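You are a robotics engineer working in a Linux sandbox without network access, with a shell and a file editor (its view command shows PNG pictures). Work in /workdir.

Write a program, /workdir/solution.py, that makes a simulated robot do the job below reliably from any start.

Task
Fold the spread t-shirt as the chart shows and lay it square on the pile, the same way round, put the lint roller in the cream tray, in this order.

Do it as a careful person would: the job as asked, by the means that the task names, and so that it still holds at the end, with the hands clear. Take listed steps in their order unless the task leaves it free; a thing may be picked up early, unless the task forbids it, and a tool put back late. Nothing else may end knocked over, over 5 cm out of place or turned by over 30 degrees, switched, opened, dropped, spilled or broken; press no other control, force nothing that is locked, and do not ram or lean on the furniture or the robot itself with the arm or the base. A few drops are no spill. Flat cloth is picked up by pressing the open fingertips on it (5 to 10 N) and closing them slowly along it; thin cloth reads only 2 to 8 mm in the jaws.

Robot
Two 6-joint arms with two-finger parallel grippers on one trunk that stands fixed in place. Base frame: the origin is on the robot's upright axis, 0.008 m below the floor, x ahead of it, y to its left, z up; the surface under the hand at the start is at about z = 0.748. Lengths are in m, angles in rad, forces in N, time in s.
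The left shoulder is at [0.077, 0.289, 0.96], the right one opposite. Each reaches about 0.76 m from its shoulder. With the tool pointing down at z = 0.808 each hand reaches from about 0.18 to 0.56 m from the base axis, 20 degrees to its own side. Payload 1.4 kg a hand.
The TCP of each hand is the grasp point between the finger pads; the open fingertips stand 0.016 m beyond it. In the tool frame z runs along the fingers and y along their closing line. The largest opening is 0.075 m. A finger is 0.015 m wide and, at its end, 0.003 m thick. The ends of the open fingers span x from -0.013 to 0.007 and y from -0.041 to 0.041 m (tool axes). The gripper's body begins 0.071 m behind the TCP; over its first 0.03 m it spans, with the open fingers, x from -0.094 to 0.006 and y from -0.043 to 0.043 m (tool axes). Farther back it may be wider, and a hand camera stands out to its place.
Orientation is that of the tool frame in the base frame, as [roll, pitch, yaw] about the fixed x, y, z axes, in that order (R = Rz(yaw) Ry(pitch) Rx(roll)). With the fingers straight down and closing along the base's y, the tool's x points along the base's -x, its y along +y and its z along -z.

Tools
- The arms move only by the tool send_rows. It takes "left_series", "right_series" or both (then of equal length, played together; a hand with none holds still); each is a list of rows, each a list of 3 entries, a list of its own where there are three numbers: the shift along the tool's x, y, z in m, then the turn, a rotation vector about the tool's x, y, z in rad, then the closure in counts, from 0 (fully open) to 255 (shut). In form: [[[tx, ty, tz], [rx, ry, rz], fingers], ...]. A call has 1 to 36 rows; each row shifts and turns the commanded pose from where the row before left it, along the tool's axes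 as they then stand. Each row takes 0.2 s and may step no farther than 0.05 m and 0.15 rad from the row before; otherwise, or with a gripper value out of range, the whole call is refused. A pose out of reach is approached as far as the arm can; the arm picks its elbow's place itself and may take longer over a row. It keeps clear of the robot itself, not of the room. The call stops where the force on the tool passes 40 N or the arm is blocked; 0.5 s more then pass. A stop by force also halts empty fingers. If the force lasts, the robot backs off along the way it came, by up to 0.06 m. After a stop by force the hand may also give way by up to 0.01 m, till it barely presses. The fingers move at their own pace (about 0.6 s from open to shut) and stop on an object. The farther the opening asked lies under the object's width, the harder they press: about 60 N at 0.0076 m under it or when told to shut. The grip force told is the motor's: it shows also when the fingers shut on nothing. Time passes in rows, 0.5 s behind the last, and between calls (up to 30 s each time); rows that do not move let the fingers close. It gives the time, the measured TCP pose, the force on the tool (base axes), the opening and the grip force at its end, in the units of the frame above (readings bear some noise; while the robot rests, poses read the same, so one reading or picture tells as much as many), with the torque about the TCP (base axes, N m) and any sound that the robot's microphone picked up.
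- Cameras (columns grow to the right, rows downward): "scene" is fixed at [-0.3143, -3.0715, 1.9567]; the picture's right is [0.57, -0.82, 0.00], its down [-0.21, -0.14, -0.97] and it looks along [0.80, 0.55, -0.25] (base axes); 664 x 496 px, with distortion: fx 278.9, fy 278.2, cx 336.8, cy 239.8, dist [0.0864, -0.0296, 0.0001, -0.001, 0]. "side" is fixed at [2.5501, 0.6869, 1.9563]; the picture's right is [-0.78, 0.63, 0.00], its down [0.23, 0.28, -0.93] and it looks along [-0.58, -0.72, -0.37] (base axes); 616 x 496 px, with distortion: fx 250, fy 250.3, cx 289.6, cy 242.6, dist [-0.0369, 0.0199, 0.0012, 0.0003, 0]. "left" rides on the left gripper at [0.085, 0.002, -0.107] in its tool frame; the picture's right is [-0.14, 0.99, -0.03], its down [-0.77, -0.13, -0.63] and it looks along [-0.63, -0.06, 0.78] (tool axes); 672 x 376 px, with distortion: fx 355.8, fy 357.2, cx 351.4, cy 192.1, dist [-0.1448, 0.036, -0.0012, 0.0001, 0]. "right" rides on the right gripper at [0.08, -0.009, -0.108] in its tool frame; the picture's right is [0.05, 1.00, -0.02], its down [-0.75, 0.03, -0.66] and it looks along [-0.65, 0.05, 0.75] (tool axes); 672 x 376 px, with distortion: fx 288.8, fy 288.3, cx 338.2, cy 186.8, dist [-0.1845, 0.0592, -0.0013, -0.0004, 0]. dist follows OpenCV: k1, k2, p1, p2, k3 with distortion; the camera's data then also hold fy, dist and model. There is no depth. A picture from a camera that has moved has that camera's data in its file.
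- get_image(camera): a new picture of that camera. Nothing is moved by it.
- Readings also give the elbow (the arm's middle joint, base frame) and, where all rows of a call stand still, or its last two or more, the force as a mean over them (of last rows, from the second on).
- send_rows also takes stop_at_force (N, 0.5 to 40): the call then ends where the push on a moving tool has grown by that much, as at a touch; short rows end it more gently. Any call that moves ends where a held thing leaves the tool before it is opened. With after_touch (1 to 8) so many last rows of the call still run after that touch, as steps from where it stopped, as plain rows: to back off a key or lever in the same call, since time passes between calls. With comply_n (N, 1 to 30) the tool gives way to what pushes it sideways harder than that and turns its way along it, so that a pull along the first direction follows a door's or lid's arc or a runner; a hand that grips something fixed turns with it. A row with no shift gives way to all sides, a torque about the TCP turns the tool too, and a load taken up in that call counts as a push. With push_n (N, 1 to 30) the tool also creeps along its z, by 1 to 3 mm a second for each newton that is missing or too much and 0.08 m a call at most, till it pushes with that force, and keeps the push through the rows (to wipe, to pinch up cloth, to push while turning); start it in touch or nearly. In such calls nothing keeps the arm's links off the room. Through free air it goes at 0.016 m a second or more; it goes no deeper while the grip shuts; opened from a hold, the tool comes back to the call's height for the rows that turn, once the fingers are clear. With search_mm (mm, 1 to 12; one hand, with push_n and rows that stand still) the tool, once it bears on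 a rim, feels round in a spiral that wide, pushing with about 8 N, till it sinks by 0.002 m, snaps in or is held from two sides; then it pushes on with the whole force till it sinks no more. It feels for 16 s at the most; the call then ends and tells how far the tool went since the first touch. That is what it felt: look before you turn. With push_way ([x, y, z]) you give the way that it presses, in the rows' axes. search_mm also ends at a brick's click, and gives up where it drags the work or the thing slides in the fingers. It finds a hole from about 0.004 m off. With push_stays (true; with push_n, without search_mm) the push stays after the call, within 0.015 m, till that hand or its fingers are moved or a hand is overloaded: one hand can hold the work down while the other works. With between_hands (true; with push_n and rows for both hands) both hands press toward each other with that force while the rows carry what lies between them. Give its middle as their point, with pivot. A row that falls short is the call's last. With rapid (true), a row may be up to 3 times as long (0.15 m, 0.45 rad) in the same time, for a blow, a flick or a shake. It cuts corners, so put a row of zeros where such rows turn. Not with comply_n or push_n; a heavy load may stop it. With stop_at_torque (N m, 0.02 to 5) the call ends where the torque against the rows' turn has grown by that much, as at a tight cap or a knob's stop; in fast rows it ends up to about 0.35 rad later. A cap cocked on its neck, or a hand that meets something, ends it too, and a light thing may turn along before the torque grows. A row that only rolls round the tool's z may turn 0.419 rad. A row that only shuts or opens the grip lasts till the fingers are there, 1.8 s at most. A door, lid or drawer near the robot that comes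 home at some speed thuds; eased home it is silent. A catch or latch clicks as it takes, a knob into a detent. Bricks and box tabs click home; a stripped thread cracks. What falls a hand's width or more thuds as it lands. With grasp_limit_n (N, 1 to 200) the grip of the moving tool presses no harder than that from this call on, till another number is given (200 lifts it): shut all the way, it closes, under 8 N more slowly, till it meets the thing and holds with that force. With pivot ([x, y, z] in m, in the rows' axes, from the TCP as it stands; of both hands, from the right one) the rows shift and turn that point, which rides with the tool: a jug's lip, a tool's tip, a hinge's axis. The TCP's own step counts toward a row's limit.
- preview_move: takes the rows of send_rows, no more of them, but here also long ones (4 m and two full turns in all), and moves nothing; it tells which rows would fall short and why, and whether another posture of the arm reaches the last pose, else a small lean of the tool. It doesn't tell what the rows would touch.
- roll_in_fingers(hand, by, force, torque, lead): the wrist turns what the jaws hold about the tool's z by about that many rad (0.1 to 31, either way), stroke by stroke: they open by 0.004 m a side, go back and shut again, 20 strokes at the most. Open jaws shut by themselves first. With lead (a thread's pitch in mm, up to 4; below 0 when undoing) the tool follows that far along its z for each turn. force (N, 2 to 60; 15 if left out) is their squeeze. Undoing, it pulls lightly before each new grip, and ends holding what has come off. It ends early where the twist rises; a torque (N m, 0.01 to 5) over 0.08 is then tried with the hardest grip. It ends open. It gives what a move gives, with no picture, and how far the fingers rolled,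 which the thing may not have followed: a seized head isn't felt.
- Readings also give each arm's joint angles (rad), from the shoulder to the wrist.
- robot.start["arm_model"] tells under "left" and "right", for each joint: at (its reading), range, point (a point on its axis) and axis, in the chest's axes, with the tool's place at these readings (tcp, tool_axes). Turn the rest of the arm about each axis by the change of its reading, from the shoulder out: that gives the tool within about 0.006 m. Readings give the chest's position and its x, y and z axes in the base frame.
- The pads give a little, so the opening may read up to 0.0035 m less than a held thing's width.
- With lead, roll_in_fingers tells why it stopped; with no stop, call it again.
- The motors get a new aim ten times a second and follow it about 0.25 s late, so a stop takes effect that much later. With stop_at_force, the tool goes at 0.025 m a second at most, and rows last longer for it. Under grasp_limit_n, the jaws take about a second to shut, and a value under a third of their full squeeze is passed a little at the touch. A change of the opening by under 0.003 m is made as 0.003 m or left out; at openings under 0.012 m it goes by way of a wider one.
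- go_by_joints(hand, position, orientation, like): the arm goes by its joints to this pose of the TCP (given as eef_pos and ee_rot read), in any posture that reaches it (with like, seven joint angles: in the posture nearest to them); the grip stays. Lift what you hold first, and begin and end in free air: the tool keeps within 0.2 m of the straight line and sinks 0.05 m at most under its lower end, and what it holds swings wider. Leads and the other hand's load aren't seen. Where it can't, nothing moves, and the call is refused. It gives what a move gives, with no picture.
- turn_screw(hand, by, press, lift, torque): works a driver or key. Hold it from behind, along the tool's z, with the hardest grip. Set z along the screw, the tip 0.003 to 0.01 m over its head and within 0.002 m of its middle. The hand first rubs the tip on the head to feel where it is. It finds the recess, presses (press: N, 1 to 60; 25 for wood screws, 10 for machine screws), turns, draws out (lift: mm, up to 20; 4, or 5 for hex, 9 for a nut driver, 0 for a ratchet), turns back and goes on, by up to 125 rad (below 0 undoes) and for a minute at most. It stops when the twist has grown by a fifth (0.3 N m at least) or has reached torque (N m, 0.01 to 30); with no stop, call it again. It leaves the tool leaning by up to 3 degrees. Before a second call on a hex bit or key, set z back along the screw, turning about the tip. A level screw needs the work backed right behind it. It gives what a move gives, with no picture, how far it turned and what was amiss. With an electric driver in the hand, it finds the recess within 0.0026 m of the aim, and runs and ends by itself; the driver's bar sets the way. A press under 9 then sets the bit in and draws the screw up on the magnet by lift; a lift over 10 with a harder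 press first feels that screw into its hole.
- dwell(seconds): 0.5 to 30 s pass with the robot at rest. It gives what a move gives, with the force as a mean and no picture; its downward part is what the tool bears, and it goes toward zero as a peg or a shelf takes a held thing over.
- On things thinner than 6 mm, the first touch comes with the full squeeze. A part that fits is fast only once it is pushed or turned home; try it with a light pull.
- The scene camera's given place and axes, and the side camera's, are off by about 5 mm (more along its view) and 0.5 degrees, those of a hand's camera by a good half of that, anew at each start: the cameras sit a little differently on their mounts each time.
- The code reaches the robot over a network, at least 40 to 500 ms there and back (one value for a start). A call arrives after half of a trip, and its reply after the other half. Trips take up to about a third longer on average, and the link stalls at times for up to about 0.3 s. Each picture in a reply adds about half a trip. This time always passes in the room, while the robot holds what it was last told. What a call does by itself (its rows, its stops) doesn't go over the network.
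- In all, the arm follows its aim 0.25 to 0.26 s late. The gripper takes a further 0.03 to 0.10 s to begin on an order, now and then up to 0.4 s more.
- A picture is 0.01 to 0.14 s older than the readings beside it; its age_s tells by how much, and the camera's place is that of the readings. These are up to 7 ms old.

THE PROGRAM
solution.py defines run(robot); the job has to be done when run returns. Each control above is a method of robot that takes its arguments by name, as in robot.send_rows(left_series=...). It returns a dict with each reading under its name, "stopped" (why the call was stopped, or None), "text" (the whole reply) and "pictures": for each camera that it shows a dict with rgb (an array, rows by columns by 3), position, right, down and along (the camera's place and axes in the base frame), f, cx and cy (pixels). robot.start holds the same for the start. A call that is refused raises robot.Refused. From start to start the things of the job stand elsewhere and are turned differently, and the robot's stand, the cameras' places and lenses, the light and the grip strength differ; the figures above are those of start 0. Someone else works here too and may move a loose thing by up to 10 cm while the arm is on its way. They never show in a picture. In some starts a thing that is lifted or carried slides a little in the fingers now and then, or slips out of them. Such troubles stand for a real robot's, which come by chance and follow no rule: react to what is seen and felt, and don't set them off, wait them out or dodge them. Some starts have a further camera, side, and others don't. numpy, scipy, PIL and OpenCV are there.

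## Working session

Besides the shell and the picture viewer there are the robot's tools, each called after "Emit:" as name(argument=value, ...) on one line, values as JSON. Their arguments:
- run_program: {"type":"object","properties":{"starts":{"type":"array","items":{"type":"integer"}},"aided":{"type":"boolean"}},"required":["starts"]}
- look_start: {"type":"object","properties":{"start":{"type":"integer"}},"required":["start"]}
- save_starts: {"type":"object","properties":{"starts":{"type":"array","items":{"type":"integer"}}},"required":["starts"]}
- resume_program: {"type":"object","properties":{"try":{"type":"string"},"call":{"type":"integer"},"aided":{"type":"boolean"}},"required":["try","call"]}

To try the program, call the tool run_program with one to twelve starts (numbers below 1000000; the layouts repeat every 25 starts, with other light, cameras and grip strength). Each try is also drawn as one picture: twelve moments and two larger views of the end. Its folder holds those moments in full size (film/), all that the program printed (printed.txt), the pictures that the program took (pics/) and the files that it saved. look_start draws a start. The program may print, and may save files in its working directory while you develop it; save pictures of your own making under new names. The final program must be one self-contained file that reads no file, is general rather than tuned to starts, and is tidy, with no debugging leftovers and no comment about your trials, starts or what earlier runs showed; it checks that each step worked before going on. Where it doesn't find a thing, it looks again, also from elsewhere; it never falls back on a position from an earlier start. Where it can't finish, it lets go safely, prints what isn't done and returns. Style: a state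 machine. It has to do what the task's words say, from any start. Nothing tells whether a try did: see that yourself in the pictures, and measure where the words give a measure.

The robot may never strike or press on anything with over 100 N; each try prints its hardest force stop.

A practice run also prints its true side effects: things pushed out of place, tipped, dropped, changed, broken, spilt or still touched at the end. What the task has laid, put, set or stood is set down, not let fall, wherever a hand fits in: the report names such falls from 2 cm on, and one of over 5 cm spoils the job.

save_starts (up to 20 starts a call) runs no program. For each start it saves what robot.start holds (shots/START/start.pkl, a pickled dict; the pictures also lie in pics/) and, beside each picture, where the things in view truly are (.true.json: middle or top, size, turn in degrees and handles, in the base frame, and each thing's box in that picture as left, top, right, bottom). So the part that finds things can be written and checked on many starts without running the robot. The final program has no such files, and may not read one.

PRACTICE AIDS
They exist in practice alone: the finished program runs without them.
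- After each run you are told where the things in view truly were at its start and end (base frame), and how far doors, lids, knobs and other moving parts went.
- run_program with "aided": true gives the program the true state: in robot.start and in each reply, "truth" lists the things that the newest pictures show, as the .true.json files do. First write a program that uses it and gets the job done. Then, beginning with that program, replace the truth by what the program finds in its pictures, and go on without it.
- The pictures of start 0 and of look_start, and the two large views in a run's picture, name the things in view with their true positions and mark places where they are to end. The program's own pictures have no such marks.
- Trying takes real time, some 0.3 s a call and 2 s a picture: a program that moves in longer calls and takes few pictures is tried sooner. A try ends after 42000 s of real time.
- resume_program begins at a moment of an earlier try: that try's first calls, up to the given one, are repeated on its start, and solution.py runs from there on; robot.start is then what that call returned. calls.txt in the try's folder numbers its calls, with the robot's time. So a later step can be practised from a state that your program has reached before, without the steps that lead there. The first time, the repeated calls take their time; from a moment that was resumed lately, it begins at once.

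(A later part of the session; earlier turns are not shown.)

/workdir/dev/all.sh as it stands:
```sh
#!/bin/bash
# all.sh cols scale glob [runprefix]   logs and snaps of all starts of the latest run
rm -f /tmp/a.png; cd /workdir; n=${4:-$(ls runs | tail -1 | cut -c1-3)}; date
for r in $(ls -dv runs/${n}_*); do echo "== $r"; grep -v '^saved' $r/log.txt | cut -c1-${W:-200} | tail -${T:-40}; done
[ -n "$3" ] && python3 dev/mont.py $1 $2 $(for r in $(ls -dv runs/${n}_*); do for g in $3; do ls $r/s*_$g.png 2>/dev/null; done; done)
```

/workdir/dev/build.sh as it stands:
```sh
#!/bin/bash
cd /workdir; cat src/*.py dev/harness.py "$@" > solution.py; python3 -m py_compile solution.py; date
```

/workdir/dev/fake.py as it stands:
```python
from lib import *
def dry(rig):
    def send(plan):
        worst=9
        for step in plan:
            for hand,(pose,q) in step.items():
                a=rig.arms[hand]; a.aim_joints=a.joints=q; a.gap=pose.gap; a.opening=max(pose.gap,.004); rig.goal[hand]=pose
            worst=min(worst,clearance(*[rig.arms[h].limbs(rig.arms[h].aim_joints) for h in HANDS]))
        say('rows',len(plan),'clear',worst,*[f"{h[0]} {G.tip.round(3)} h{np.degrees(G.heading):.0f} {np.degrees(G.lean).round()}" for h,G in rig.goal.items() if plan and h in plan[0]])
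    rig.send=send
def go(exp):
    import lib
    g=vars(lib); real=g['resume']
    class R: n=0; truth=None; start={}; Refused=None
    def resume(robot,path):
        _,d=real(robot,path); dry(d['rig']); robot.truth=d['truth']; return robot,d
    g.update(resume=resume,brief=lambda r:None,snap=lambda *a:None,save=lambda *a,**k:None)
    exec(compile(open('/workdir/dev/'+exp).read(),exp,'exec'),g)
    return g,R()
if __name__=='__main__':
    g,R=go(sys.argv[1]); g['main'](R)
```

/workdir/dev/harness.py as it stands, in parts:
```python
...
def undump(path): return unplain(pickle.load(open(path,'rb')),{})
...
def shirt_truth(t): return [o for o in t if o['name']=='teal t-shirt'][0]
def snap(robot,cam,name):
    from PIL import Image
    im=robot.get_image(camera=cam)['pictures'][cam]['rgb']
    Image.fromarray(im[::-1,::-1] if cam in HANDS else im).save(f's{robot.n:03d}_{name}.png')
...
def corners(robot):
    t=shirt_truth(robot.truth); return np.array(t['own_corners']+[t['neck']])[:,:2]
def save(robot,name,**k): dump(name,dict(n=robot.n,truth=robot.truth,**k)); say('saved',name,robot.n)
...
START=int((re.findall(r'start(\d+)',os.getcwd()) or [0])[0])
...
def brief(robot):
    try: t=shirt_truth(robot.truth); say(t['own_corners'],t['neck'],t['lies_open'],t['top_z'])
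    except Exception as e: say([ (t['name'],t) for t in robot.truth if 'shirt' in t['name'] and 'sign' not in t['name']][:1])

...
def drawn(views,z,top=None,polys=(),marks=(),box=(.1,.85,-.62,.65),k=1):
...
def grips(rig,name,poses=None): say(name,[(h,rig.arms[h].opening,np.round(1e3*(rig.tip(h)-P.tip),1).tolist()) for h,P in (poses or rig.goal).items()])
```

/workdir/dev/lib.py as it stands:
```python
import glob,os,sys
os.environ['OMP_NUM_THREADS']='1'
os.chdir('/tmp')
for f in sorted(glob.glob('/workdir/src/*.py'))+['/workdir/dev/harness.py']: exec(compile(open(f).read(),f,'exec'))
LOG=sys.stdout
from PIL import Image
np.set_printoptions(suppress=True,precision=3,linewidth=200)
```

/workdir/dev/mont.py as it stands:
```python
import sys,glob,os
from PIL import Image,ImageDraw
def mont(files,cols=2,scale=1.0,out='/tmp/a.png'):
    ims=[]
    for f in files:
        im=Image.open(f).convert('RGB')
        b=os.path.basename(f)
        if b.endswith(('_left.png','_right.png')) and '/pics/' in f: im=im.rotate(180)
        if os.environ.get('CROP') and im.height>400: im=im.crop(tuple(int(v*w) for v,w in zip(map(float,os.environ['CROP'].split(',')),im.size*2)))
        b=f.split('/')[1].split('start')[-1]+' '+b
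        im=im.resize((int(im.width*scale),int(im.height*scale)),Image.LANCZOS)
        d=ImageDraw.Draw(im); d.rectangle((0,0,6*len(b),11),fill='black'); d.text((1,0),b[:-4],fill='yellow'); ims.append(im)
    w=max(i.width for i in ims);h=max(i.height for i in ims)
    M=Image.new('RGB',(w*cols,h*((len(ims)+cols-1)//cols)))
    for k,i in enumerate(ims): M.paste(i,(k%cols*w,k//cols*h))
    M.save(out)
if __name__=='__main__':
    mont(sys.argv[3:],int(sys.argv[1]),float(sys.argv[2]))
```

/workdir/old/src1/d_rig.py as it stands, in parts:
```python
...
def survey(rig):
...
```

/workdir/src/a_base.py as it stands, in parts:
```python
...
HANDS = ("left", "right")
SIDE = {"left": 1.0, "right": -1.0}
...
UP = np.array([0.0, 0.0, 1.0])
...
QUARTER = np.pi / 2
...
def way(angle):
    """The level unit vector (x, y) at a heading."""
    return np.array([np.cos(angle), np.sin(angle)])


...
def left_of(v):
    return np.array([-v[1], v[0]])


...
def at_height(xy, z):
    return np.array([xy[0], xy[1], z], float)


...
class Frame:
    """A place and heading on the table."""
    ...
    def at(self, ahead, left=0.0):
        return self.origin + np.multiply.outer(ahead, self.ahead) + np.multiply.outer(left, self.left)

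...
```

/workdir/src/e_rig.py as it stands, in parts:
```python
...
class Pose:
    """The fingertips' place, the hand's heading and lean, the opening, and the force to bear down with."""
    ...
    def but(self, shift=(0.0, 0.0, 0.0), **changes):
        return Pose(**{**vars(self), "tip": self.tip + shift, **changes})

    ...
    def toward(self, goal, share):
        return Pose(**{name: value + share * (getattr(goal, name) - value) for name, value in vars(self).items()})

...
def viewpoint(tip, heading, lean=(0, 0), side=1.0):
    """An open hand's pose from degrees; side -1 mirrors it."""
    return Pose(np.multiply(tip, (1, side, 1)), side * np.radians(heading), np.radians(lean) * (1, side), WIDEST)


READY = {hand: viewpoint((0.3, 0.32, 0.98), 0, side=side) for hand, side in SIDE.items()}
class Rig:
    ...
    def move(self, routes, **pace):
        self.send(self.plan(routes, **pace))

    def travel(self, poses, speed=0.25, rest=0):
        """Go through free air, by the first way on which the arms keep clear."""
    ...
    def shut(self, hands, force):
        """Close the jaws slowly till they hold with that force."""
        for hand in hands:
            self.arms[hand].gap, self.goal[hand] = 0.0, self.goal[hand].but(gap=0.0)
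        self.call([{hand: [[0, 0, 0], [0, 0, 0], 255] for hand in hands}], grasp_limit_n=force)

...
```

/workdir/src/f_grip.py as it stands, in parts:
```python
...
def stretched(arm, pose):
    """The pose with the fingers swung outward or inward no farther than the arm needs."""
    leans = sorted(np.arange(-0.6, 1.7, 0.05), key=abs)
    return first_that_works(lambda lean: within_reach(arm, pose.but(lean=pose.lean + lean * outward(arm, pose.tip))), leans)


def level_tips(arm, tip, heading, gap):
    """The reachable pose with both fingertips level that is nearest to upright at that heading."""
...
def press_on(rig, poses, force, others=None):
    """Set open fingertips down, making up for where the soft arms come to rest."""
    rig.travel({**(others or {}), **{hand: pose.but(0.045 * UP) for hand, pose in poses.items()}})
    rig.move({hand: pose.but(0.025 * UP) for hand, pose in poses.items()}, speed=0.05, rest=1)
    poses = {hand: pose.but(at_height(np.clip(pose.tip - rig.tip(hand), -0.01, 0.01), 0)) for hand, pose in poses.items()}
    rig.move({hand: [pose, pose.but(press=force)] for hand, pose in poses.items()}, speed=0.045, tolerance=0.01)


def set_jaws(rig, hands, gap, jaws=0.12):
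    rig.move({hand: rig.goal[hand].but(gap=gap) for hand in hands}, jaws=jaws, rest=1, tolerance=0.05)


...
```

Emit:
resume_program(try="015_start10", call=56, aided=true)

```text
start 10: the program ran to its end; ended at 176 s after 20 calls; force stops 0; side effects: none; picture: runs/020_start10/film.png
truly, at the start (base frame, m): teal t-shirt middle [0.538, 0.272, 0.745], its own corners (two of the hem, then the upper outer ends) [[0.287, 0.409, 0.744], [0.328, 0.079, 0.745], [0.682, 0.036, 0.745], [0.62, 0.537, 0.745]], the middle of its top edge [0.739, 0.297, 0.744], 100% lying open; lint roller middle [0.358, -0.396, 0.761], turned -115.0 degrees; tee tray top [0.603, -0.259, 0.746], turned -71.0 degrees; folded teal t-shirt middle [0.394, -0.17, 0.792]; folded teal t-shirt middle [0.388, -0.169, 0.772]; folded teal t-shirt middle [0.394, -0.175, 0.752]; cream tray middle [0.603, -0.259, 0.757], turned -71.0 degrees
truly, at the end (base frame, m): teal t-shirt middle [0.301, -0.159, 0.795], its own corners (two of the hem, then the upper outer ends) [[0.433, -0.096, 0.813], [0.387, -0.22, 0.816], [0.347, -0.113, 0.815], [0.295, -0.241, 0.803]], the middle of its top edge [0.401, -0.15, 0.808], 24% lying open; lint roller middle [0.358, -0.396, 0.761], turned -115.0 degrees; tee tray top [0.603, -0.259, 0.746], turned -71.0 degrees; folded teal t-shirt middle [0.391, -0.17, 0.789]; small pepper jelly jar middle [0.392, -0.701, 0.772], turned -70.0 degrees; folded teal t-shirt middle [0.387, -0.169, 0.77]; folded teal t-shirt middle [0.394, -0.175, 0.752]; small fig jam jar middle [0.49, -0.707, 0.772], turned -27.0 degrees; cream tray middle [0.603, -0.259, 0.757], turned -71.0 degrees
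```

```bash
cd /workdir && CROP=.2,.05,.85,.7 dev/all.sh 3 1.2 "pinch up over overl down end"; sed -n '61,66p' runs/020*/calls.txt
```

```text
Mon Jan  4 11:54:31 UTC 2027
== runs/020_start10
[0.3498, 0.1152] 168.3058 [0.2319, 0.1782] 0.9307
pinch [('left', 0.005, [-4.5, -12.1, -3.0]), ('right', 0.0048, [3.8, 12.3, -0.9])]
up [('left', 0.0048, [-2.1, -11.6, -1.4]), ('right', 0.0048, [3.0, 11.7, -1.4])]
[[0.319, 0.201, 0.862], [0.306, 0.082, 0.892], [0.349, 0.176, 0.958], [0.298, 0.05, 1.0]] [0.335, 0.142, 0.887] 0.12 1.069
[[0.46, -0.111, 0.853], [0.463, -0.237, 0.893], [0.496, -0.124, 0.951], [0.461, -0.253, 1.004]] [0.49, -0.162, 0.889] 0.12 1.075
[[0.435, -0.096, 0.812], [0.391, -0.221, 0.816], [0.359, -0.116, 0.819], [0.301, -0.241, 0.805]] [0.409, -0.152, 0.806] 0.2 0.853
[[0.433, -0.096, 0.813], [0.387, -0.22, 0.816], [0.347, -0.113, 0.815], [0.295, -0.241, 0.803]] [0.401, -0.15, 0.808] 0.24 0.83
61 152.2 s send_rows
62 154.2 s send_rows
63 156.2 s send_rows
64 156.2 s get_image
65 161.3 s send_rows
66 161.4 s get_image
```

View /tmp/a.png

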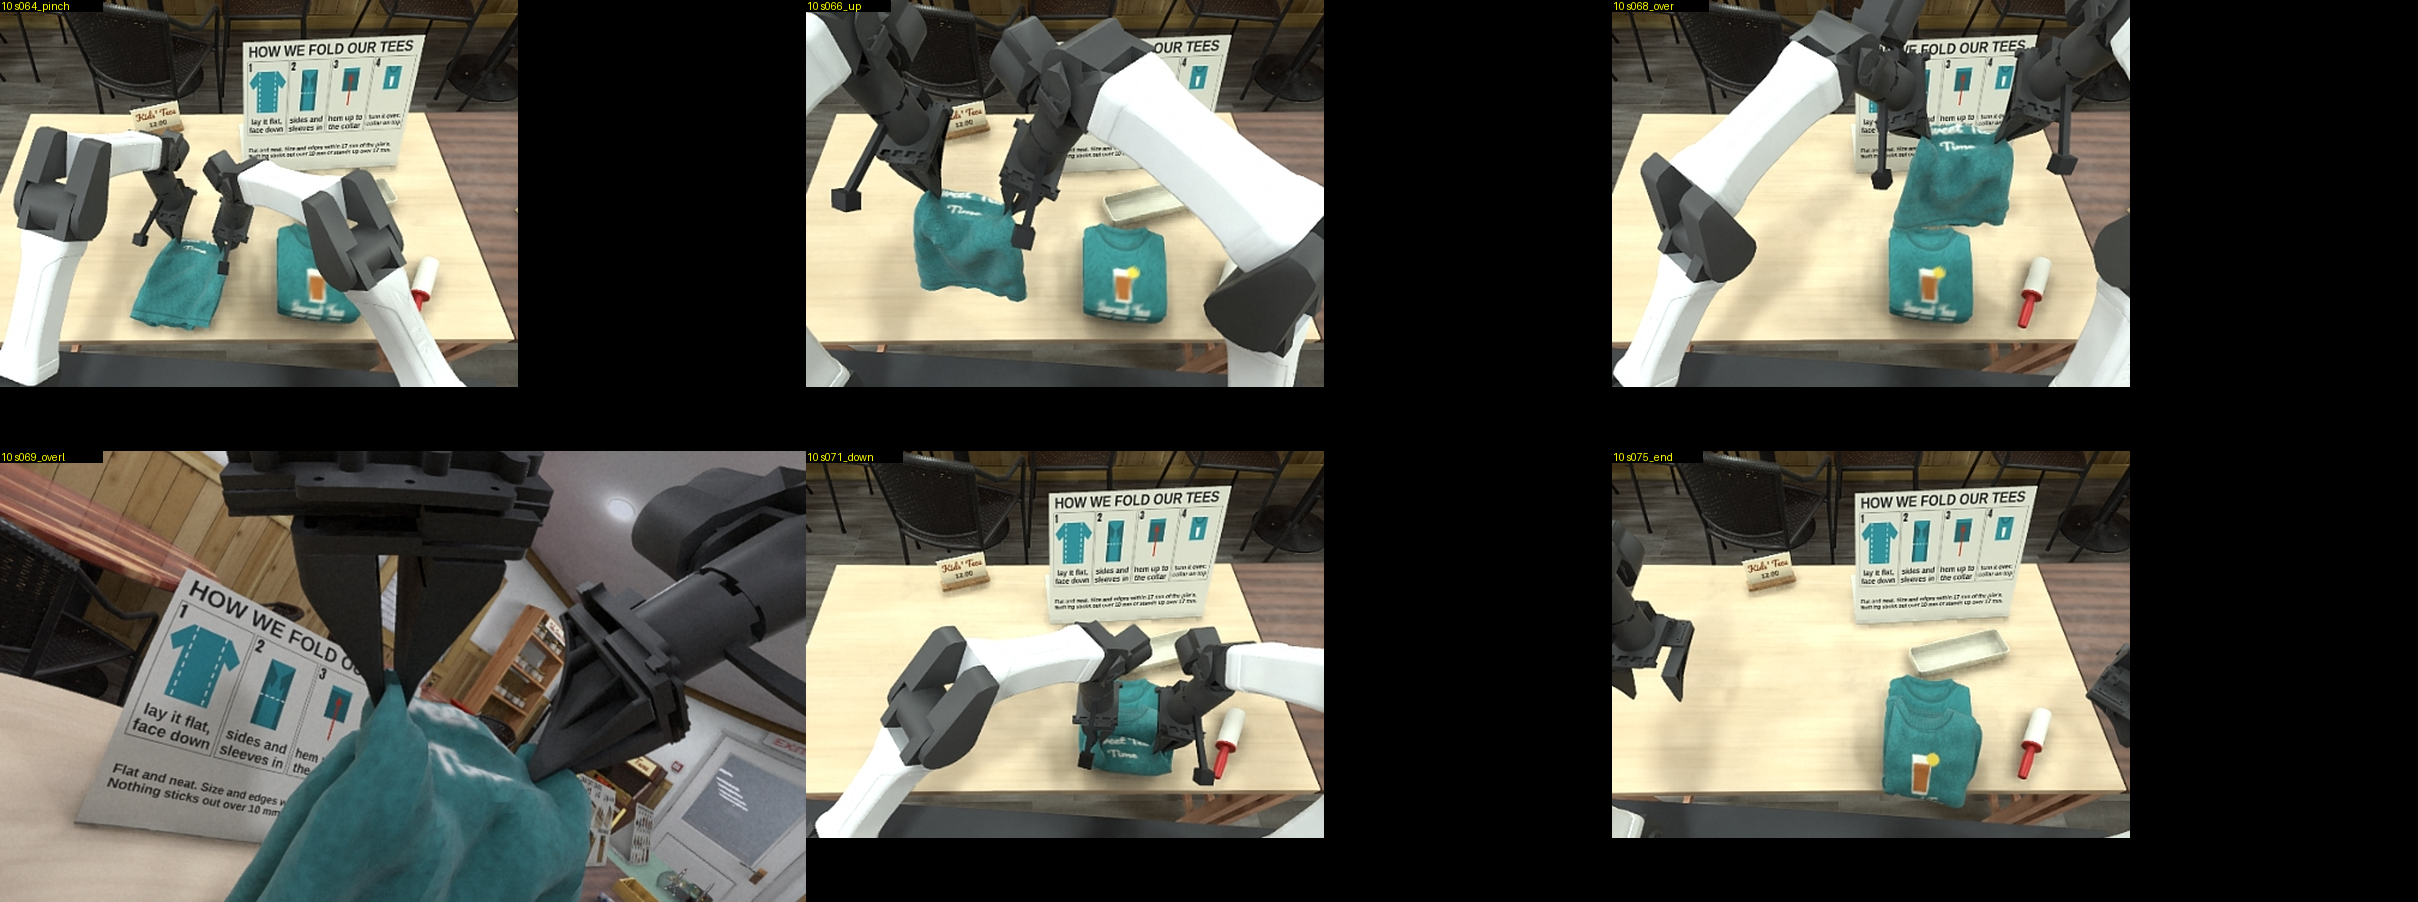

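```bash
cd /workdir && cat > dev/e13.py <<'E'
def main(robot):
    robot,d=resume(robot,'015_start10/turned'); rig=d['rig']; T=d['table']; pile=d['pile']; A=rig.arms
    F,s=Frame((.35,.115),np.radians(168.3)),(.232,.178)
    h=F.heading-np.pi; w=s[1]/2-.012; a0=.048
    P={k:level_tips(A[k],at_height(F.at(a0,-sd*w),T+.001),h,.066) for k,sd in SIDE.items()}
    P={k:p.but(lean=p.lean-SIDE[k]*.04*left_of(way(h))) for k,p in P.items()}
    press_on(rig,P,12); grips(rig,'press',P); snap(robot,'left','a'); snap(robot,'right','a'); rig.shut(P,80); grips(rig,'pinch',P); snap(robot,'left','a'); snap(robot,'right','a')
    B=Frame(F.at(a0),h); G=Frame(pile['centre'],np.radians(-4)); zp=pile['top_z']-.004
    def both(Fr,z): return {k:stretched(A[k],Pose(at_height(Fr.at(0,sd*w),z),Fr.heading,-sd*.04*Fr.left)) for k,sd in SIDE.items()}
    def go(keys,**k):
        L=[both(*a) for a in keys]; rig.move({h:[l[h] for l in L] for h in HANDS},**k)
    f=lambda Fr,a:Frame(Fr.at(a),Fr.heading)
    go([(B,T+.02),(f(B,.02),T+.1)],speed=.1); snap(robot,'left','a'); snap(robot,'right','a'); grips(rig,'up'); brief(robot)
    if START and corners(robot)[4] is not None and shirt_truth(robot.truth)['neck'][2]<T+.03: snap(robot,'scene','a'); return
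    go([(f(B,.06),T+.18),(f(B,.06),T+.28)],speed=.1); snap(robot,'scene','a'); grips(rig,'up'); brief(robot)
    go([(f(G,-.11),zp+.22)]); brief(robot)
    go([(f(G,a),zp+z) for a,z in ((-.11,.17),(-.06,.13),(0,.08),(.04,.04),(.075,.015))],speed=.1); snap(robot,'scene','a'); brief(robot)
    set_jaws(rig,HANDS,.05); rig.move({k:g.but(.07*UP) for k,g in rig.goal.items()},speed=.08,tolerance=.03)
    rig.travel({'left':READY['left'],'right':viewpoint((.3,-.45,.97),50)}); snap(robot,'scene','a'); brief(robot)
E
cd dev; python3 fake.py e13.py && ./build.sh dev/e13.py
```

```text
rows 8 clear 0.0262 l [0.319 0.2   0.789] h-12 [-0. -2.] r [0.287 0.049 0.789] h-12 [0. 2.]
rows 3 clear 0.0261 l [0.319 0.2   0.769] h-12 [-0. -2.] r [0.287 0.049 0.769] h-12 [0. 2.]
rows 7 clear 0.0262 l [0.319 0.2   0.744] h-12 [-0. -2.] r [0.287 0.049 0.744] h-12 [0. 2.]
press [('left', 0.066, [-0.1, 0.0, 0.0]), ('right', 0.066, [-0.0, -0.1, 0.0])]Traceback (most recent call last):
  File "/workdir/dev/fake.py", line 21, in <module>
    g,R=go(sys.argv[1]); g['main'](R)
                         ~~~~~~~~~^^^
  File "e13.py", line 7, in main
    np.set_printoptions(suppress=True,precision=3,linewidth=200)
    
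  File "/workdir/src/e_rig.py", line 131, in shut
    self.call([{hand: [[0, 0, 0], [0, 0, 0], 255] for hand in hands}], grasp_limit_n=force)
    ~~~~~~~~~^^^^^^^^^^^^^^^^^^^^^^^^^^^^^^^^^^^^^^^^^^^^^^^^^^^^^^^^^^^^^^^^^^^^^^^^^^^^^^
  File "/workdir/src/e_rig.py", line 134, in call
    reply = self.robot.send_rows(**{hand + "_series": [row[hand] for row in rows] for hand in rows[0]}, **options)
  File "/workdir/dev/harness.py", line 11, in f
    r=getattr(s.r,k)(**a); s.n+=1
      ~~~~~~~^^^^^^^
AttributeError: 'R' object has no attribute 'send_rows'
```

Emit:
resume_program(try="015_start10", call=56, aided=true)

```text
start 10: the program ran to its end; ended at 176 s after 20 calls; force stops 0; side effects: none; picture: runs/021_start10/film.png
truly, at the start (base frame, m): teal t-shirt middle [0.538, 0.272, 0.745], its own corners (two of the hem, then the upper outer ends) [[0.287, 0.409, 0.744], [0.328, 0.079, 0.745], [0.682, 0.036, 0.745], [0.62, 0.537, 0.745]], the middle of its top edge [0.739, 0.297, 0.744], 100% lying open; lint roller middle [0.358, -0.396, 0.761], turned -115.0 degrees; tee tray top [0.603, -0.259, 0.746], turned -71.0 degrees; folded teal t-shirt middle [0.394, -0.17, 0.792]; folded teal t-shirt middle [0.388, -0.169, 0.772]; folded teal t-shirt middle [0.394, -0.175, 0.752]; cream tray middle [0.603, -0.259, 0.757], turned -71.0 degrees
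truly, at the end (base frame, m): teal t-shirt middle [0.294, -0.162, 0.793], its own corners (two of the hem, then the upper outer ends) [[0.399, -0.06, 0.819], [0.372, -0.227, 0.811], [0.339, -0.112, 0.814], [0.3, -0.245, 0.804]], the middle of its top edge [0.405, -0.15, 0.805], 25% lying open; lint roller middle [0.358, -0.396, 0.761], turned -115.0 degrees; tee tray top [0.603, -0.259, 0.746], turned -71.0 degrees; folded teal t-shirt middle [0.39, -0.169, 0.789]; small pepper jelly jar middle [0.392, -0.701, 0.772], turned -70.0 degrees; folded teal t-shirt middle [0.387, -0.169, 0.77]; folded teal t-shirt middle [0.394, -0.175, 0.751]; small fig jam jar middle [0.49, -0.707, 0.772], turned -27.0 degrees; cream tray middle [0.603, -0.259, 0.757], turned -71.0 degrees
```

```bash
cd /workdir && CROP=.05,.05,.95,.8 dev/all.sh 3 .9 "a"
```

```text
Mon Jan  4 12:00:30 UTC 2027
== runs/021_start10
[0.3503, 0.1154] 168.4107 [0.2322, 0.1778] 0.9118
pinch [('left', 0.005, [-5.0, -14.7, -2.6]), ('right', 0.005, [3.4, 9.9, -0.8])]
up [('left', 0.0048, [-1.2, -12.4, -2.8]), ('right', 0.0048, [3.2, 10.9, -0.5])]
[[0.311, 0.2, 0.863], [0.31, 0.091, 0.894], [0.347, 0.179, 0.959], [0.296, 0.05, 0.999]] [0.337, 0.142, 0.887] 0.11 1.069
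[[0.456, -0.111, 0.853], [0.464, -0.232, 0.891], [0.497, -0.123, 0.951], [0.461, -0.253, 1.001]] [0.493, -0.16, 0.889] 0.12 1.075
[[0.405, -0.064, 0.816], [0.373, -0.228, 0.811], [0.352, -0.116, 0.814], [0.303, -0.244, 0.804]] [0.415, -0.156, 0.805] 0.22 0.853
[[0.399, -0.06, 0.819], [0.372, -0.227, 0.811], [0.339, -0.112, 0.814], [0.3, -0.245, 0.804]] [0.405, -0.15, 0.805] 0.25 0.828Traceback (most recent call last):
  File "/workdir/dev/mont.py", line 18, in <module>
    mont(sys.argv[3:],int(sys.argv[1]),float(sys.argv[2]))
    ~~~~^^^^^^^^^^^^^^^^^^^^^^^^^^^^^^^^^^^^^^^^^^^^^^^^^^
  File "/workdir/dev/mont.py", line 13, in mont
    w=max(i.width for i in ims);h=max(i.height for i in ims)
ValueError: max() iterable argument is empty
```

View /tmp/a.png

```text
The path /tmp/a.png does not exist. Please provide a valid path.
```

```bash
cd /workdir/dev && sed -i 's/    rig.send=send/    rig.send=send; rig.call=lambda *a,**k:None/' fake.py && python3 fake.py e13.py | cut -c1-150; ./build.sh dev/e13.py
```

```text
rows 8 clear 0.0262 l [0.319 0.2   0.789] h-12 [-0. -2.] r [0.287 0.049 0.789] h-12 [0. 2.]
rows 3 clear 0.0261 l [0.319 0.2   0.769] h-12 [-0. -2.] r [0.287 0.049 0.769] h-12 [0. 2.]
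rows 7 clear 0.0262 l [0.319 0.2   0.744] h-12 [-0. -2.] r [0.287 0.049 0.744] h-12 [0. 2.]
press [('left', 0.066, [-0.1, 0.0, 0.0]), ('right', 0.066, [-0.0, -0.1, 0.0])]
pinch [('left', 0.066, [-0.1, 0.0, 0.0]), ('right', 0.066, [-0.0, -0.1, 0.0])]
rows 9 clear 0.0261 l [0.338 0.196 0.843] h-12 [-0. -2.] r [0.307 0.045 0.843] h-12 [0. 2.]
up [('left', 0.004, [-0.0, 0.0, -0.0]), ('right', 0.004, [-0.0, -0.0, -0.0])]
rows 10 clear 0.027 l [0.377 0.188 1.023] h-12 [ 8. -5.] r [0.346 0.037 1.023] h-12 [12. 15.]
up [('left', 0.004, [-0.0, 0.0, -0.0]), ('right', 0.004, [-0.0, -0.0, -0.0])]
rows 10 clear 0.0533 l [ 0.29  -0.086  1.019] h-4 [  7. -15.] r [ 0.279 -0.239  1.019] h-4 [8. 5.]
rows 17 clear 0.0344 l [ 0.474 -0.098  0.814] h-4 [ 12. -14.] r [ 0.463 -0.252  0.814] h-4 [0. 2.]
rows 4 clear 0.0492 l [ 0.474 -0.098  0.814] h-4 [ 12. -14.] r [ 0.463 -0.252  0.814] h-4 [0. 2.]
rows 5 clear 0.0492 l [ 0.474 -0.098  0.884] h-4 [ 12. -14.] r [ 0.463 -0.252  0.884] h-4 [0. 2.]
rows 10 clear 0.1033 l [0.3  0.32 0.98] h0 [0. 0.] r [ 0.3  -0.45  0.97] h50 [0. 0.]
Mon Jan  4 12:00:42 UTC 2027
```

Emit:
resume_program(try="015_start10", call=56, aided=true)

```text
start 10: the program ran to its end; ended at 177 s after 20 calls; force stops 0; side effects: none; picture: runs/022_start10/film.png
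truly, at the start (base frame, m): teal t-shirt middle [0.538, 0.272, 0.745], its own corners (two of the hem, then the upper outer ends) [[0.287, 0.409, 0.744], [0.328, 0.079, 0.745], [0.682, 0.036, 0.745], [0.62, 0.537, 0.745]], the middle of its top edge [0.739, 0.297, 0.744], 100% lying open; lint roller middle [0.358, -0.396, 0.761], turned -115.0 degrees; tee tray top [0.603, -0.259, 0.746], turned -71.0 degrees; folded teal t-shirt middle [0.394, -0.17, 0.792]; folded teal t-shirt middle [0.388, -0.169, 0.772]; folded teal t-shirt middle [0.394, -0.175, 0.752]; cream tray middle [0.603, -0.259, 0.757], turned -71.0 degrees
truly, at the end (base frame, m): teal t-shirt middle [0.485, -0.163, 0.813], its own corners (two of the hem, then the upper outer ends) [[0.397, -0.125, 0.805], [0.429, -0.177, 0.802], [0.511, -0.111, 0.822], [0.508, -0.24, 0.811]], the middle of its top edge [0.441, -0.145, 0.807], 16% lying open; lint roller middle [0.358, -0.396, 0.761], turned -115.0 degrees; tee tray top [0.603, -0.259, 0.746], turned -71.0 degrees; small pepper jelly jar middle [0.392, -0.701, 0.772], turned -70.0 degrees; folded teal t-shirt middle [0.401, -0.17, 0.788]; folded teal t-shirt middle [0.39, -0.169, 0.77]; folded teal t-shirt middle [0.395, -0.175, 0.751]; small fig jam jar middle [0.49, -0.707, 0.772], turned -27.0 degrees; cream tray middle [0.603, -0.259, 0.757], turned -71.0 degrees
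```

```bash
cd /workdir && CROP=.05,.05,.95,.8 dev/all.sh 3 .9 "a"
```

```text
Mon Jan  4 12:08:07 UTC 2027
== runs/022_start10
press [('left', 0.066, [0.2, 0.2, -1.3]), ('right', 0.066, [-0.5, 0.2, -1.1])]
pinch [('left', 0.0084, [-2.6, -14.8, 0.1]), ('right', 0.005, [7.7, 17.3, -0.8])]
up [('left', 0.0078, [-5.2, -15.6, -3.1]), ('right', 0.0048, [4.6, 18.1, 0.6])]
[[0.27, 0.182, 0.814], [0.289, 0.118, 0.816], [0.381, 0.173, 0.828], [0.366, 0.044, 0.835]] [0.306, 0.152, 0.821] 0.19 0.879
up [('left', 0.008, [-3.0, -16.2, -1.9]), ('right', 0.0048, [3.2, 16.6, 0.4])]
[[0.312, 0.175, 0.987], [0.329, 0.11, 0.993], [0.419, 0.165, 1.016], [0.399, 0.036, 1.015]] [0.347, 0.145, 0.999] 0.19 1.063
[[0.228, -0.109, 0.989], [0.255, -0.172, 0.991], [0.334, -0.102, 1.016], [0.334, -0.232, 1.013]] [0.267, -0.135, 0.999] 0.18 1.064
[[0.398, -0.127, 0.806], [0.427, -0.185, 0.802], [0.512, -0.117, 0.823], [0.51, -0.242, 0.807]] [0.441, -0.15, 0.808] 0.16 0.867
[[0.397, -0.125, 0.805], [0.429, -0.177, 0.802], [0.511, -0.111, 0.822], [0.508, -0.24, 0.811]] [0.441, -0.145, 0.807] 0.16 0.86
```

View /tmp/a.png

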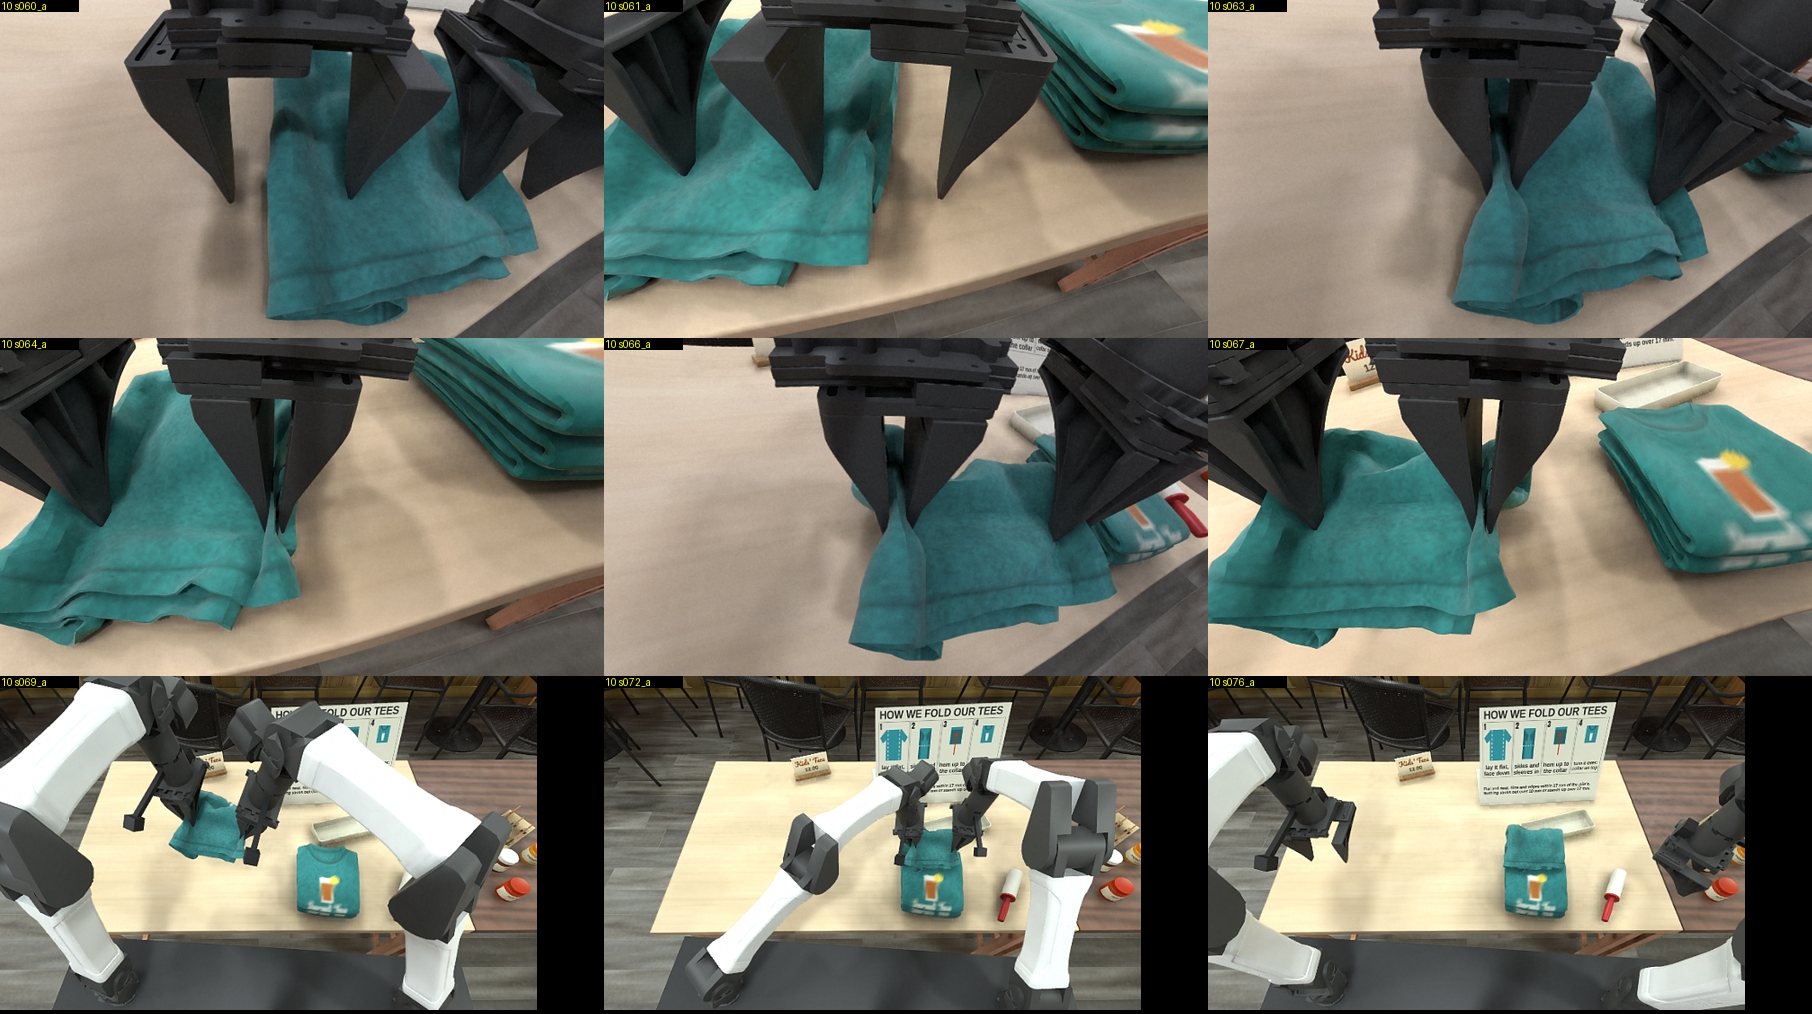

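```bash
cd /workdir && cat > dev/e14.py <<'E'
def main(robot):
    robot,d=resume(robot,'015_start10/turned'); rig=d['rig']; T=d['table']; pile=d['pile']; A=rig.arms
    F,s=Frame((.35,.115),np.radians(168.3)),(.232,.178)
    h=F.heading-np.pi; w=s[1]/2-.026; V=np.radians(24)
    B=Frame(F.at(-s[0]/2+.002),h); G=Frame(pile['centre'],np.radians(-4)); zp=pile['top_z']-.004
    def both(Fr,z,gap=0): return {k:stretched(A[k],Pose(at_height(Fr.at(0,sd*w),z),Fr.heading-sd*QUARTER,-sd*V*Fr.left,gap)) for k,sd in SIDE.items()}
    P=both(B,T+.002,.056)
    press_on(rig,P,10); grips(rig,'press',P); snap(robot,'left','a'); rig.shut(P,80); grips(rig,'pinch',P); snap(robot,'left','a'); snap(robot,'right','a')
    def go(keys,**k):
        L=[both(*a) for a in keys]; rig.move({h:[l[h] for l in L] for h in HANDS},**k)
    f=lambda Fr,a:Frame(Fr.at(a),Fr.heading)
    go([(B,T+.02),(f(B,-.02),T+.1),(f(B,-.07),T+.18),(f(B,-.09),T+.29)],speed=.12); snap(robot,'left','a'); grips(rig,'up'); brief(robot)
    go([(f(B,-.09).toward(f(G,.11),.5),zp+.24),(f(G,.12),zp+.24)]); snap(robot,'scene','a'); snap(robot,'right','a'); brief(robot)
    go([(f(G,a),zp+z) for a,z in ((.125,.19),(.08,.14),(0,.08),(-.05,.04),(-.085,.015))],speed=.1); snap(robot,'right','a'); brief(robot)
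    set_jaws(rig,HANDS,.06); rig.move({k:g.but(.07*UP) for k,g in rig.goal.items()},speed=.08,tolerance=.03)
    rig.travel({'left':READY['left'],'right':viewpoint((.36,-.42,.95),80)}); snap(robot,'scene','a'); snap(robot,'right','a'); brief(robot)
E
cd dev; python3 fake.py e14.py | cut -c1-150; ./build.sh dev/e14.py
```

```text
rows 9 clear 0.0318 l [0.474 0.154 0.79 ] h-102 [ -5. -24.] r [0.449 0.03  0.79 ] h78 [ 5. 24.]
rows 3 clear 0.0318 l [0.474 0.154 0.77 ] h-102 [ -5. -24.] r [0.449 0.03  0.77 ] h78 [ 5. 24.]
rows 7 clear 0.0318 l [0.474 0.154 0.745] h-102 [ -5. -24.] r [0.449 0.03  0.745] h78 [ 5. 24.]
press [('left', 0.056, [-0.1, 0.0, 0.0]), ('right', 0.056, [-0.1, -0.0, 0.0])]
pinch [('left', 0.056, [-0.1, 0.0, 0.0]), ('right', 0.056, [-0.1, -0.0, 0.0])]
rows 17 clear 0.0318 l [0.386 0.172 1.033] h-102 [  0. -26.] r [0.361 0.048 1.033] h78 [ 7. 26.]
up [('left', 0.004, [0.0, -0.0, -0.0]), ('right', 0.004, [-0.0, -0.0, -0.0])]
rows 12 clear 0.0391 l [ 0.518 -0.116  1.039] h-94 [ 22. -45.] r [ 0.509 -0.241  1.039] h86 [19. 26.]
rows 19 clear 0.0318 l [ 0.314 -0.101  0.814] h-94 [ -2. -24.] r [ 0.305 -0.227  0.814] h86 [ 2. 24.]
rows 4 clear 0.0318 l [ 0.314 -0.101  0.814] h-94 [ -2. -24.] r [ 0.305 -0.227  0.814] h86 [ 2. 24.]
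rows 5 clear 0.0318 l [ 0.314 -0.101  0.884] h-94 [ -2. -24.] r [ 0.305 -0.227  0.884] h86 [ 2. 24.]
rows 9 clear 0.0863 l [0.3  0.32 0.98] h0 [0. 0.] r [ 0.36 -0.42  0.95] h80 [0. 0.]
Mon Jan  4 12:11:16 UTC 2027
```

Emit:
resume_program(try="015_start10", call=56, aided=true)

```text
start 10: the program ran to its end; ended at 174 s after 19 calls; force stops 0; side effects: none; picture: runs/023_start10/film.png
truly, at the start (base frame, m): teal t-shirt middle [0.538, 0.272, 0.745], its own corners (two of the hem, then the upper outer ends) [[0.287, 0.409, 0.744], [0.328, 0.079, 0.745], [0.682, 0.036, 0.745], [0.62, 0.537, 0.745]], the middle of its top edge [0.739, 0.297, 0.744], 100% lying open; lint roller middle [0.358, -0.396, 0.761], turned -115.0 degrees; tee tray top [0.603, -0.259, 0.746], turned -71.0 degrees; folded teal t-shirt middle [0.394, -0.17, 0.792]; folded teal t-shirt middle [0.388, -0.169, 0.772]; folded teal t-shirt middle [0.394, -0.175, 0.752]; cream tray middle [0.603, -0.259, 0.757], turned -71.0 degrees
truly, at the end (base frame, m): teal t-shirt middle [0.398, -0.165, 0.816], its own corners (two of the hem, then the upper outer ends) [[0.524, -0.114, 0.797], [0.459, -0.232, 0.82], [0.439, -0.116, 0.821], [0.402, -0.243, 0.812]], the middle of its top edge [0.501, -0.164, 0.807], 26% lying open; lint roller middle [0.358, -0.396, 0.761], turned -115.0 degrees; tee tray top [0.603, -0.259, 0.746], turned -71.0 degrees; folded teal t-shirt middle [0.394, -0.17, 0.79]; folded teal t-shirt middle [0.388, -0.169, 0.77]; folded teal t-shirt middle [0.394, -0.175, 0.752]; small pepper jelly jar middle [0.392, -0.701, 0.772], turned -70.0 degrees; cream tray middle [0.603, -0.259, 0.757], turned -71.0 degrees; small fig jam jar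 middle [0.49, -0.707, 0.772], turned -27.0 degrees
```

```bash
cd /workdir && CROP=.05,.05,.95,.8 dev/all.sh 3 .9 "a"
```

```text
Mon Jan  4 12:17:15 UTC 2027
== runs/023_start10
press [('left', 0.056, [-1.8, 0.6, -0.2]), ('right', 0.056, [-0.6, -1.2, 0.4])]
pinch [('left', 0.0032, [-15.8, 4.3, -0.4]), ('right', 0.0058, [-10.5, 1.0, -0.2])]
up [('left', 0.003, [-2.3, 1.1, -5.8]), ('right', 0.0058, [-0.4, 0.2, 0.9])]
[[0.376, 0.167, 0.815], [0.346, 0.068, 0.838], [0.401, 0.164, 0.921], [0.338, 0.041, 0.957]] [0.395, 0.12, 0.844] 0.08 1.056
[[0.512, -0.127, 0.823], [0.481, -0.228, 0.841], [0.544, -0.127, 0.934], [0.489, -0.251, 0.956]] [0.525, -0.156, 0.855] 0.09 1.064
[[0.518, -0.116, 0.805], [0.449, -0.234, 0.824], [0.43, -0.118, 0.824], [0.394, -0.243, 0.811]] [0.492, -0.167, 0.813] 0.24 0.842
[[0.524, -0.114, 0.797], [0.459, -0.232, 0.82], [0.439, -0.116, 0.821], [0.402, -0.243, 0.812]] [0.501, -0.164, 0.807] 0.26 0.842
```

View /tmp/a.png

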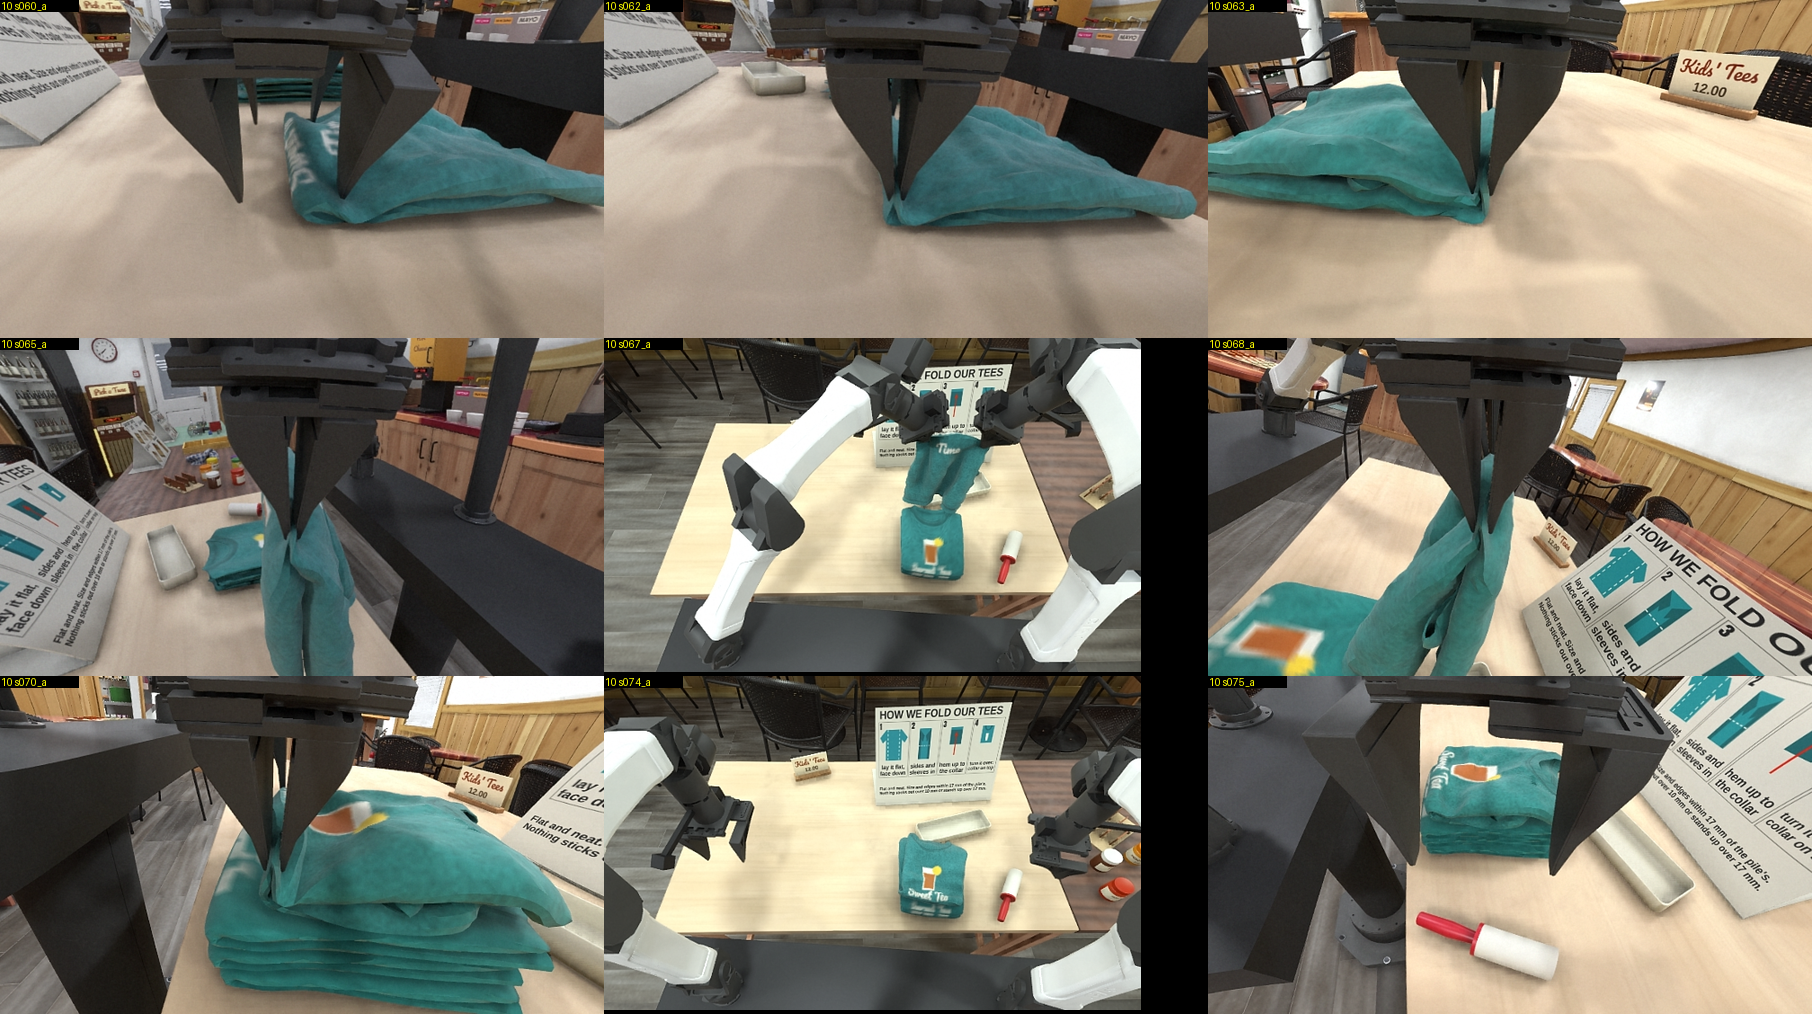

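```bash
cd /workdir && ls runs/023_start10/film; python3 - <<'E'
from PIL import Image
a=Image.open('runs/023_start10/s074_a.png').crop((330,170,470,310)).resize((560,560),Image.LANCZOS)
b=Image.open('runs/023_start10/s075_a.png').crop((220,60,400,220)).resize((630,560),Image.LANCZOS)
c=Image.open('runs/023_start10/s067_a.png').crop((340,100,480,240)).resize((560,560),Image.LANCZOS)
M=Image.new('RGB',(1750,560)); M.paste(a,(0,0)); M.paste(b,(560,0)); M.paste(c,(1190,0)); M.save('/tmp/a.png')
E
```

```text
00_144s.png
01_144s.png
02_144s.png
03_153s.png
04_153s.png
05_161s.png
06_161s.png
07_169s.png
08_169s.png
09_174s.png
10_174s.png
11_174s.png
```

View /tmp/a.png

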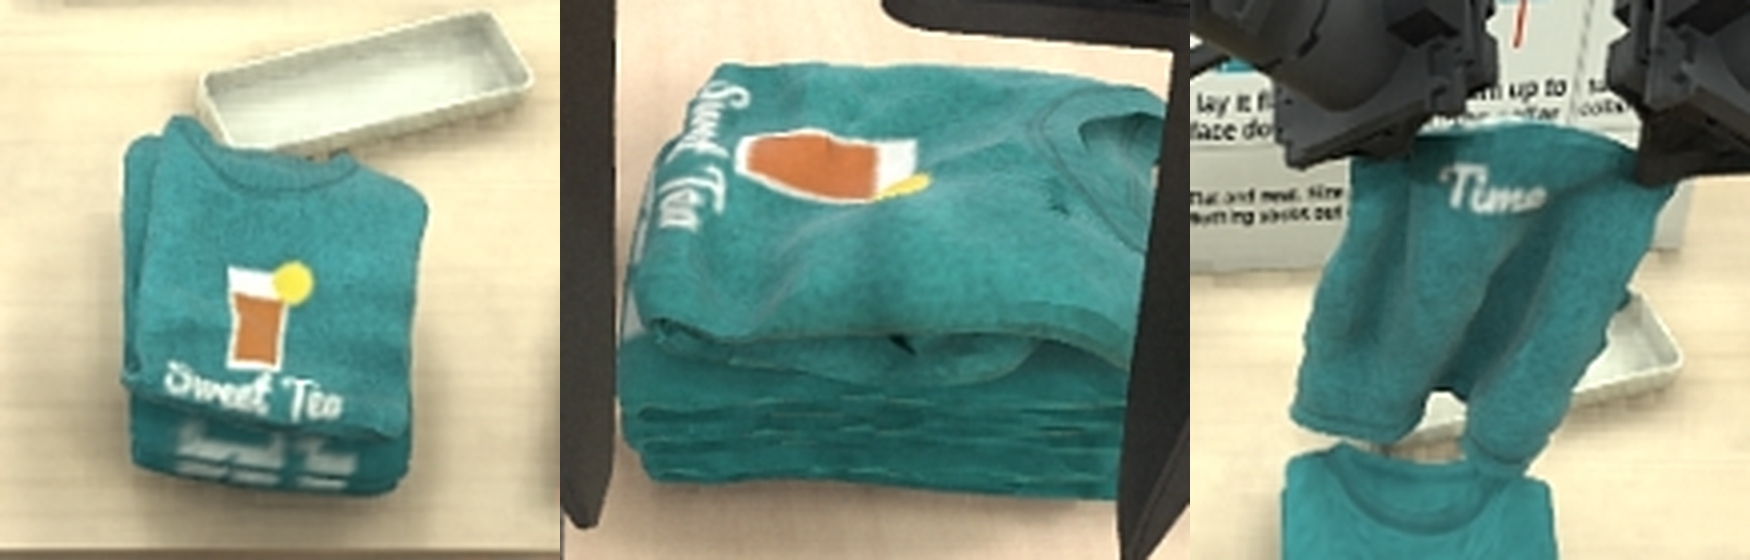

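```bash
cd /workdir && git add -A src dev >/dev/null 2>&1; git commit -qm wip; cd dev; cat > t13.py <<'E'
from lib import *
out=[]
for run in sorted(glob.glob('/workdir/runs/015*')):
    d=undump(run+'/survey.pkl'); out.append(drawn(d['views'],d['table'],box=(.06,.85,-.7,.7)))
Image.fromarray(np.vstack([np.hstack(out[:3]),np.hstack(out[3:])])).save('/tmp/a.png')
E
python3 t13.py
```

```text
bash: git: command not found
```

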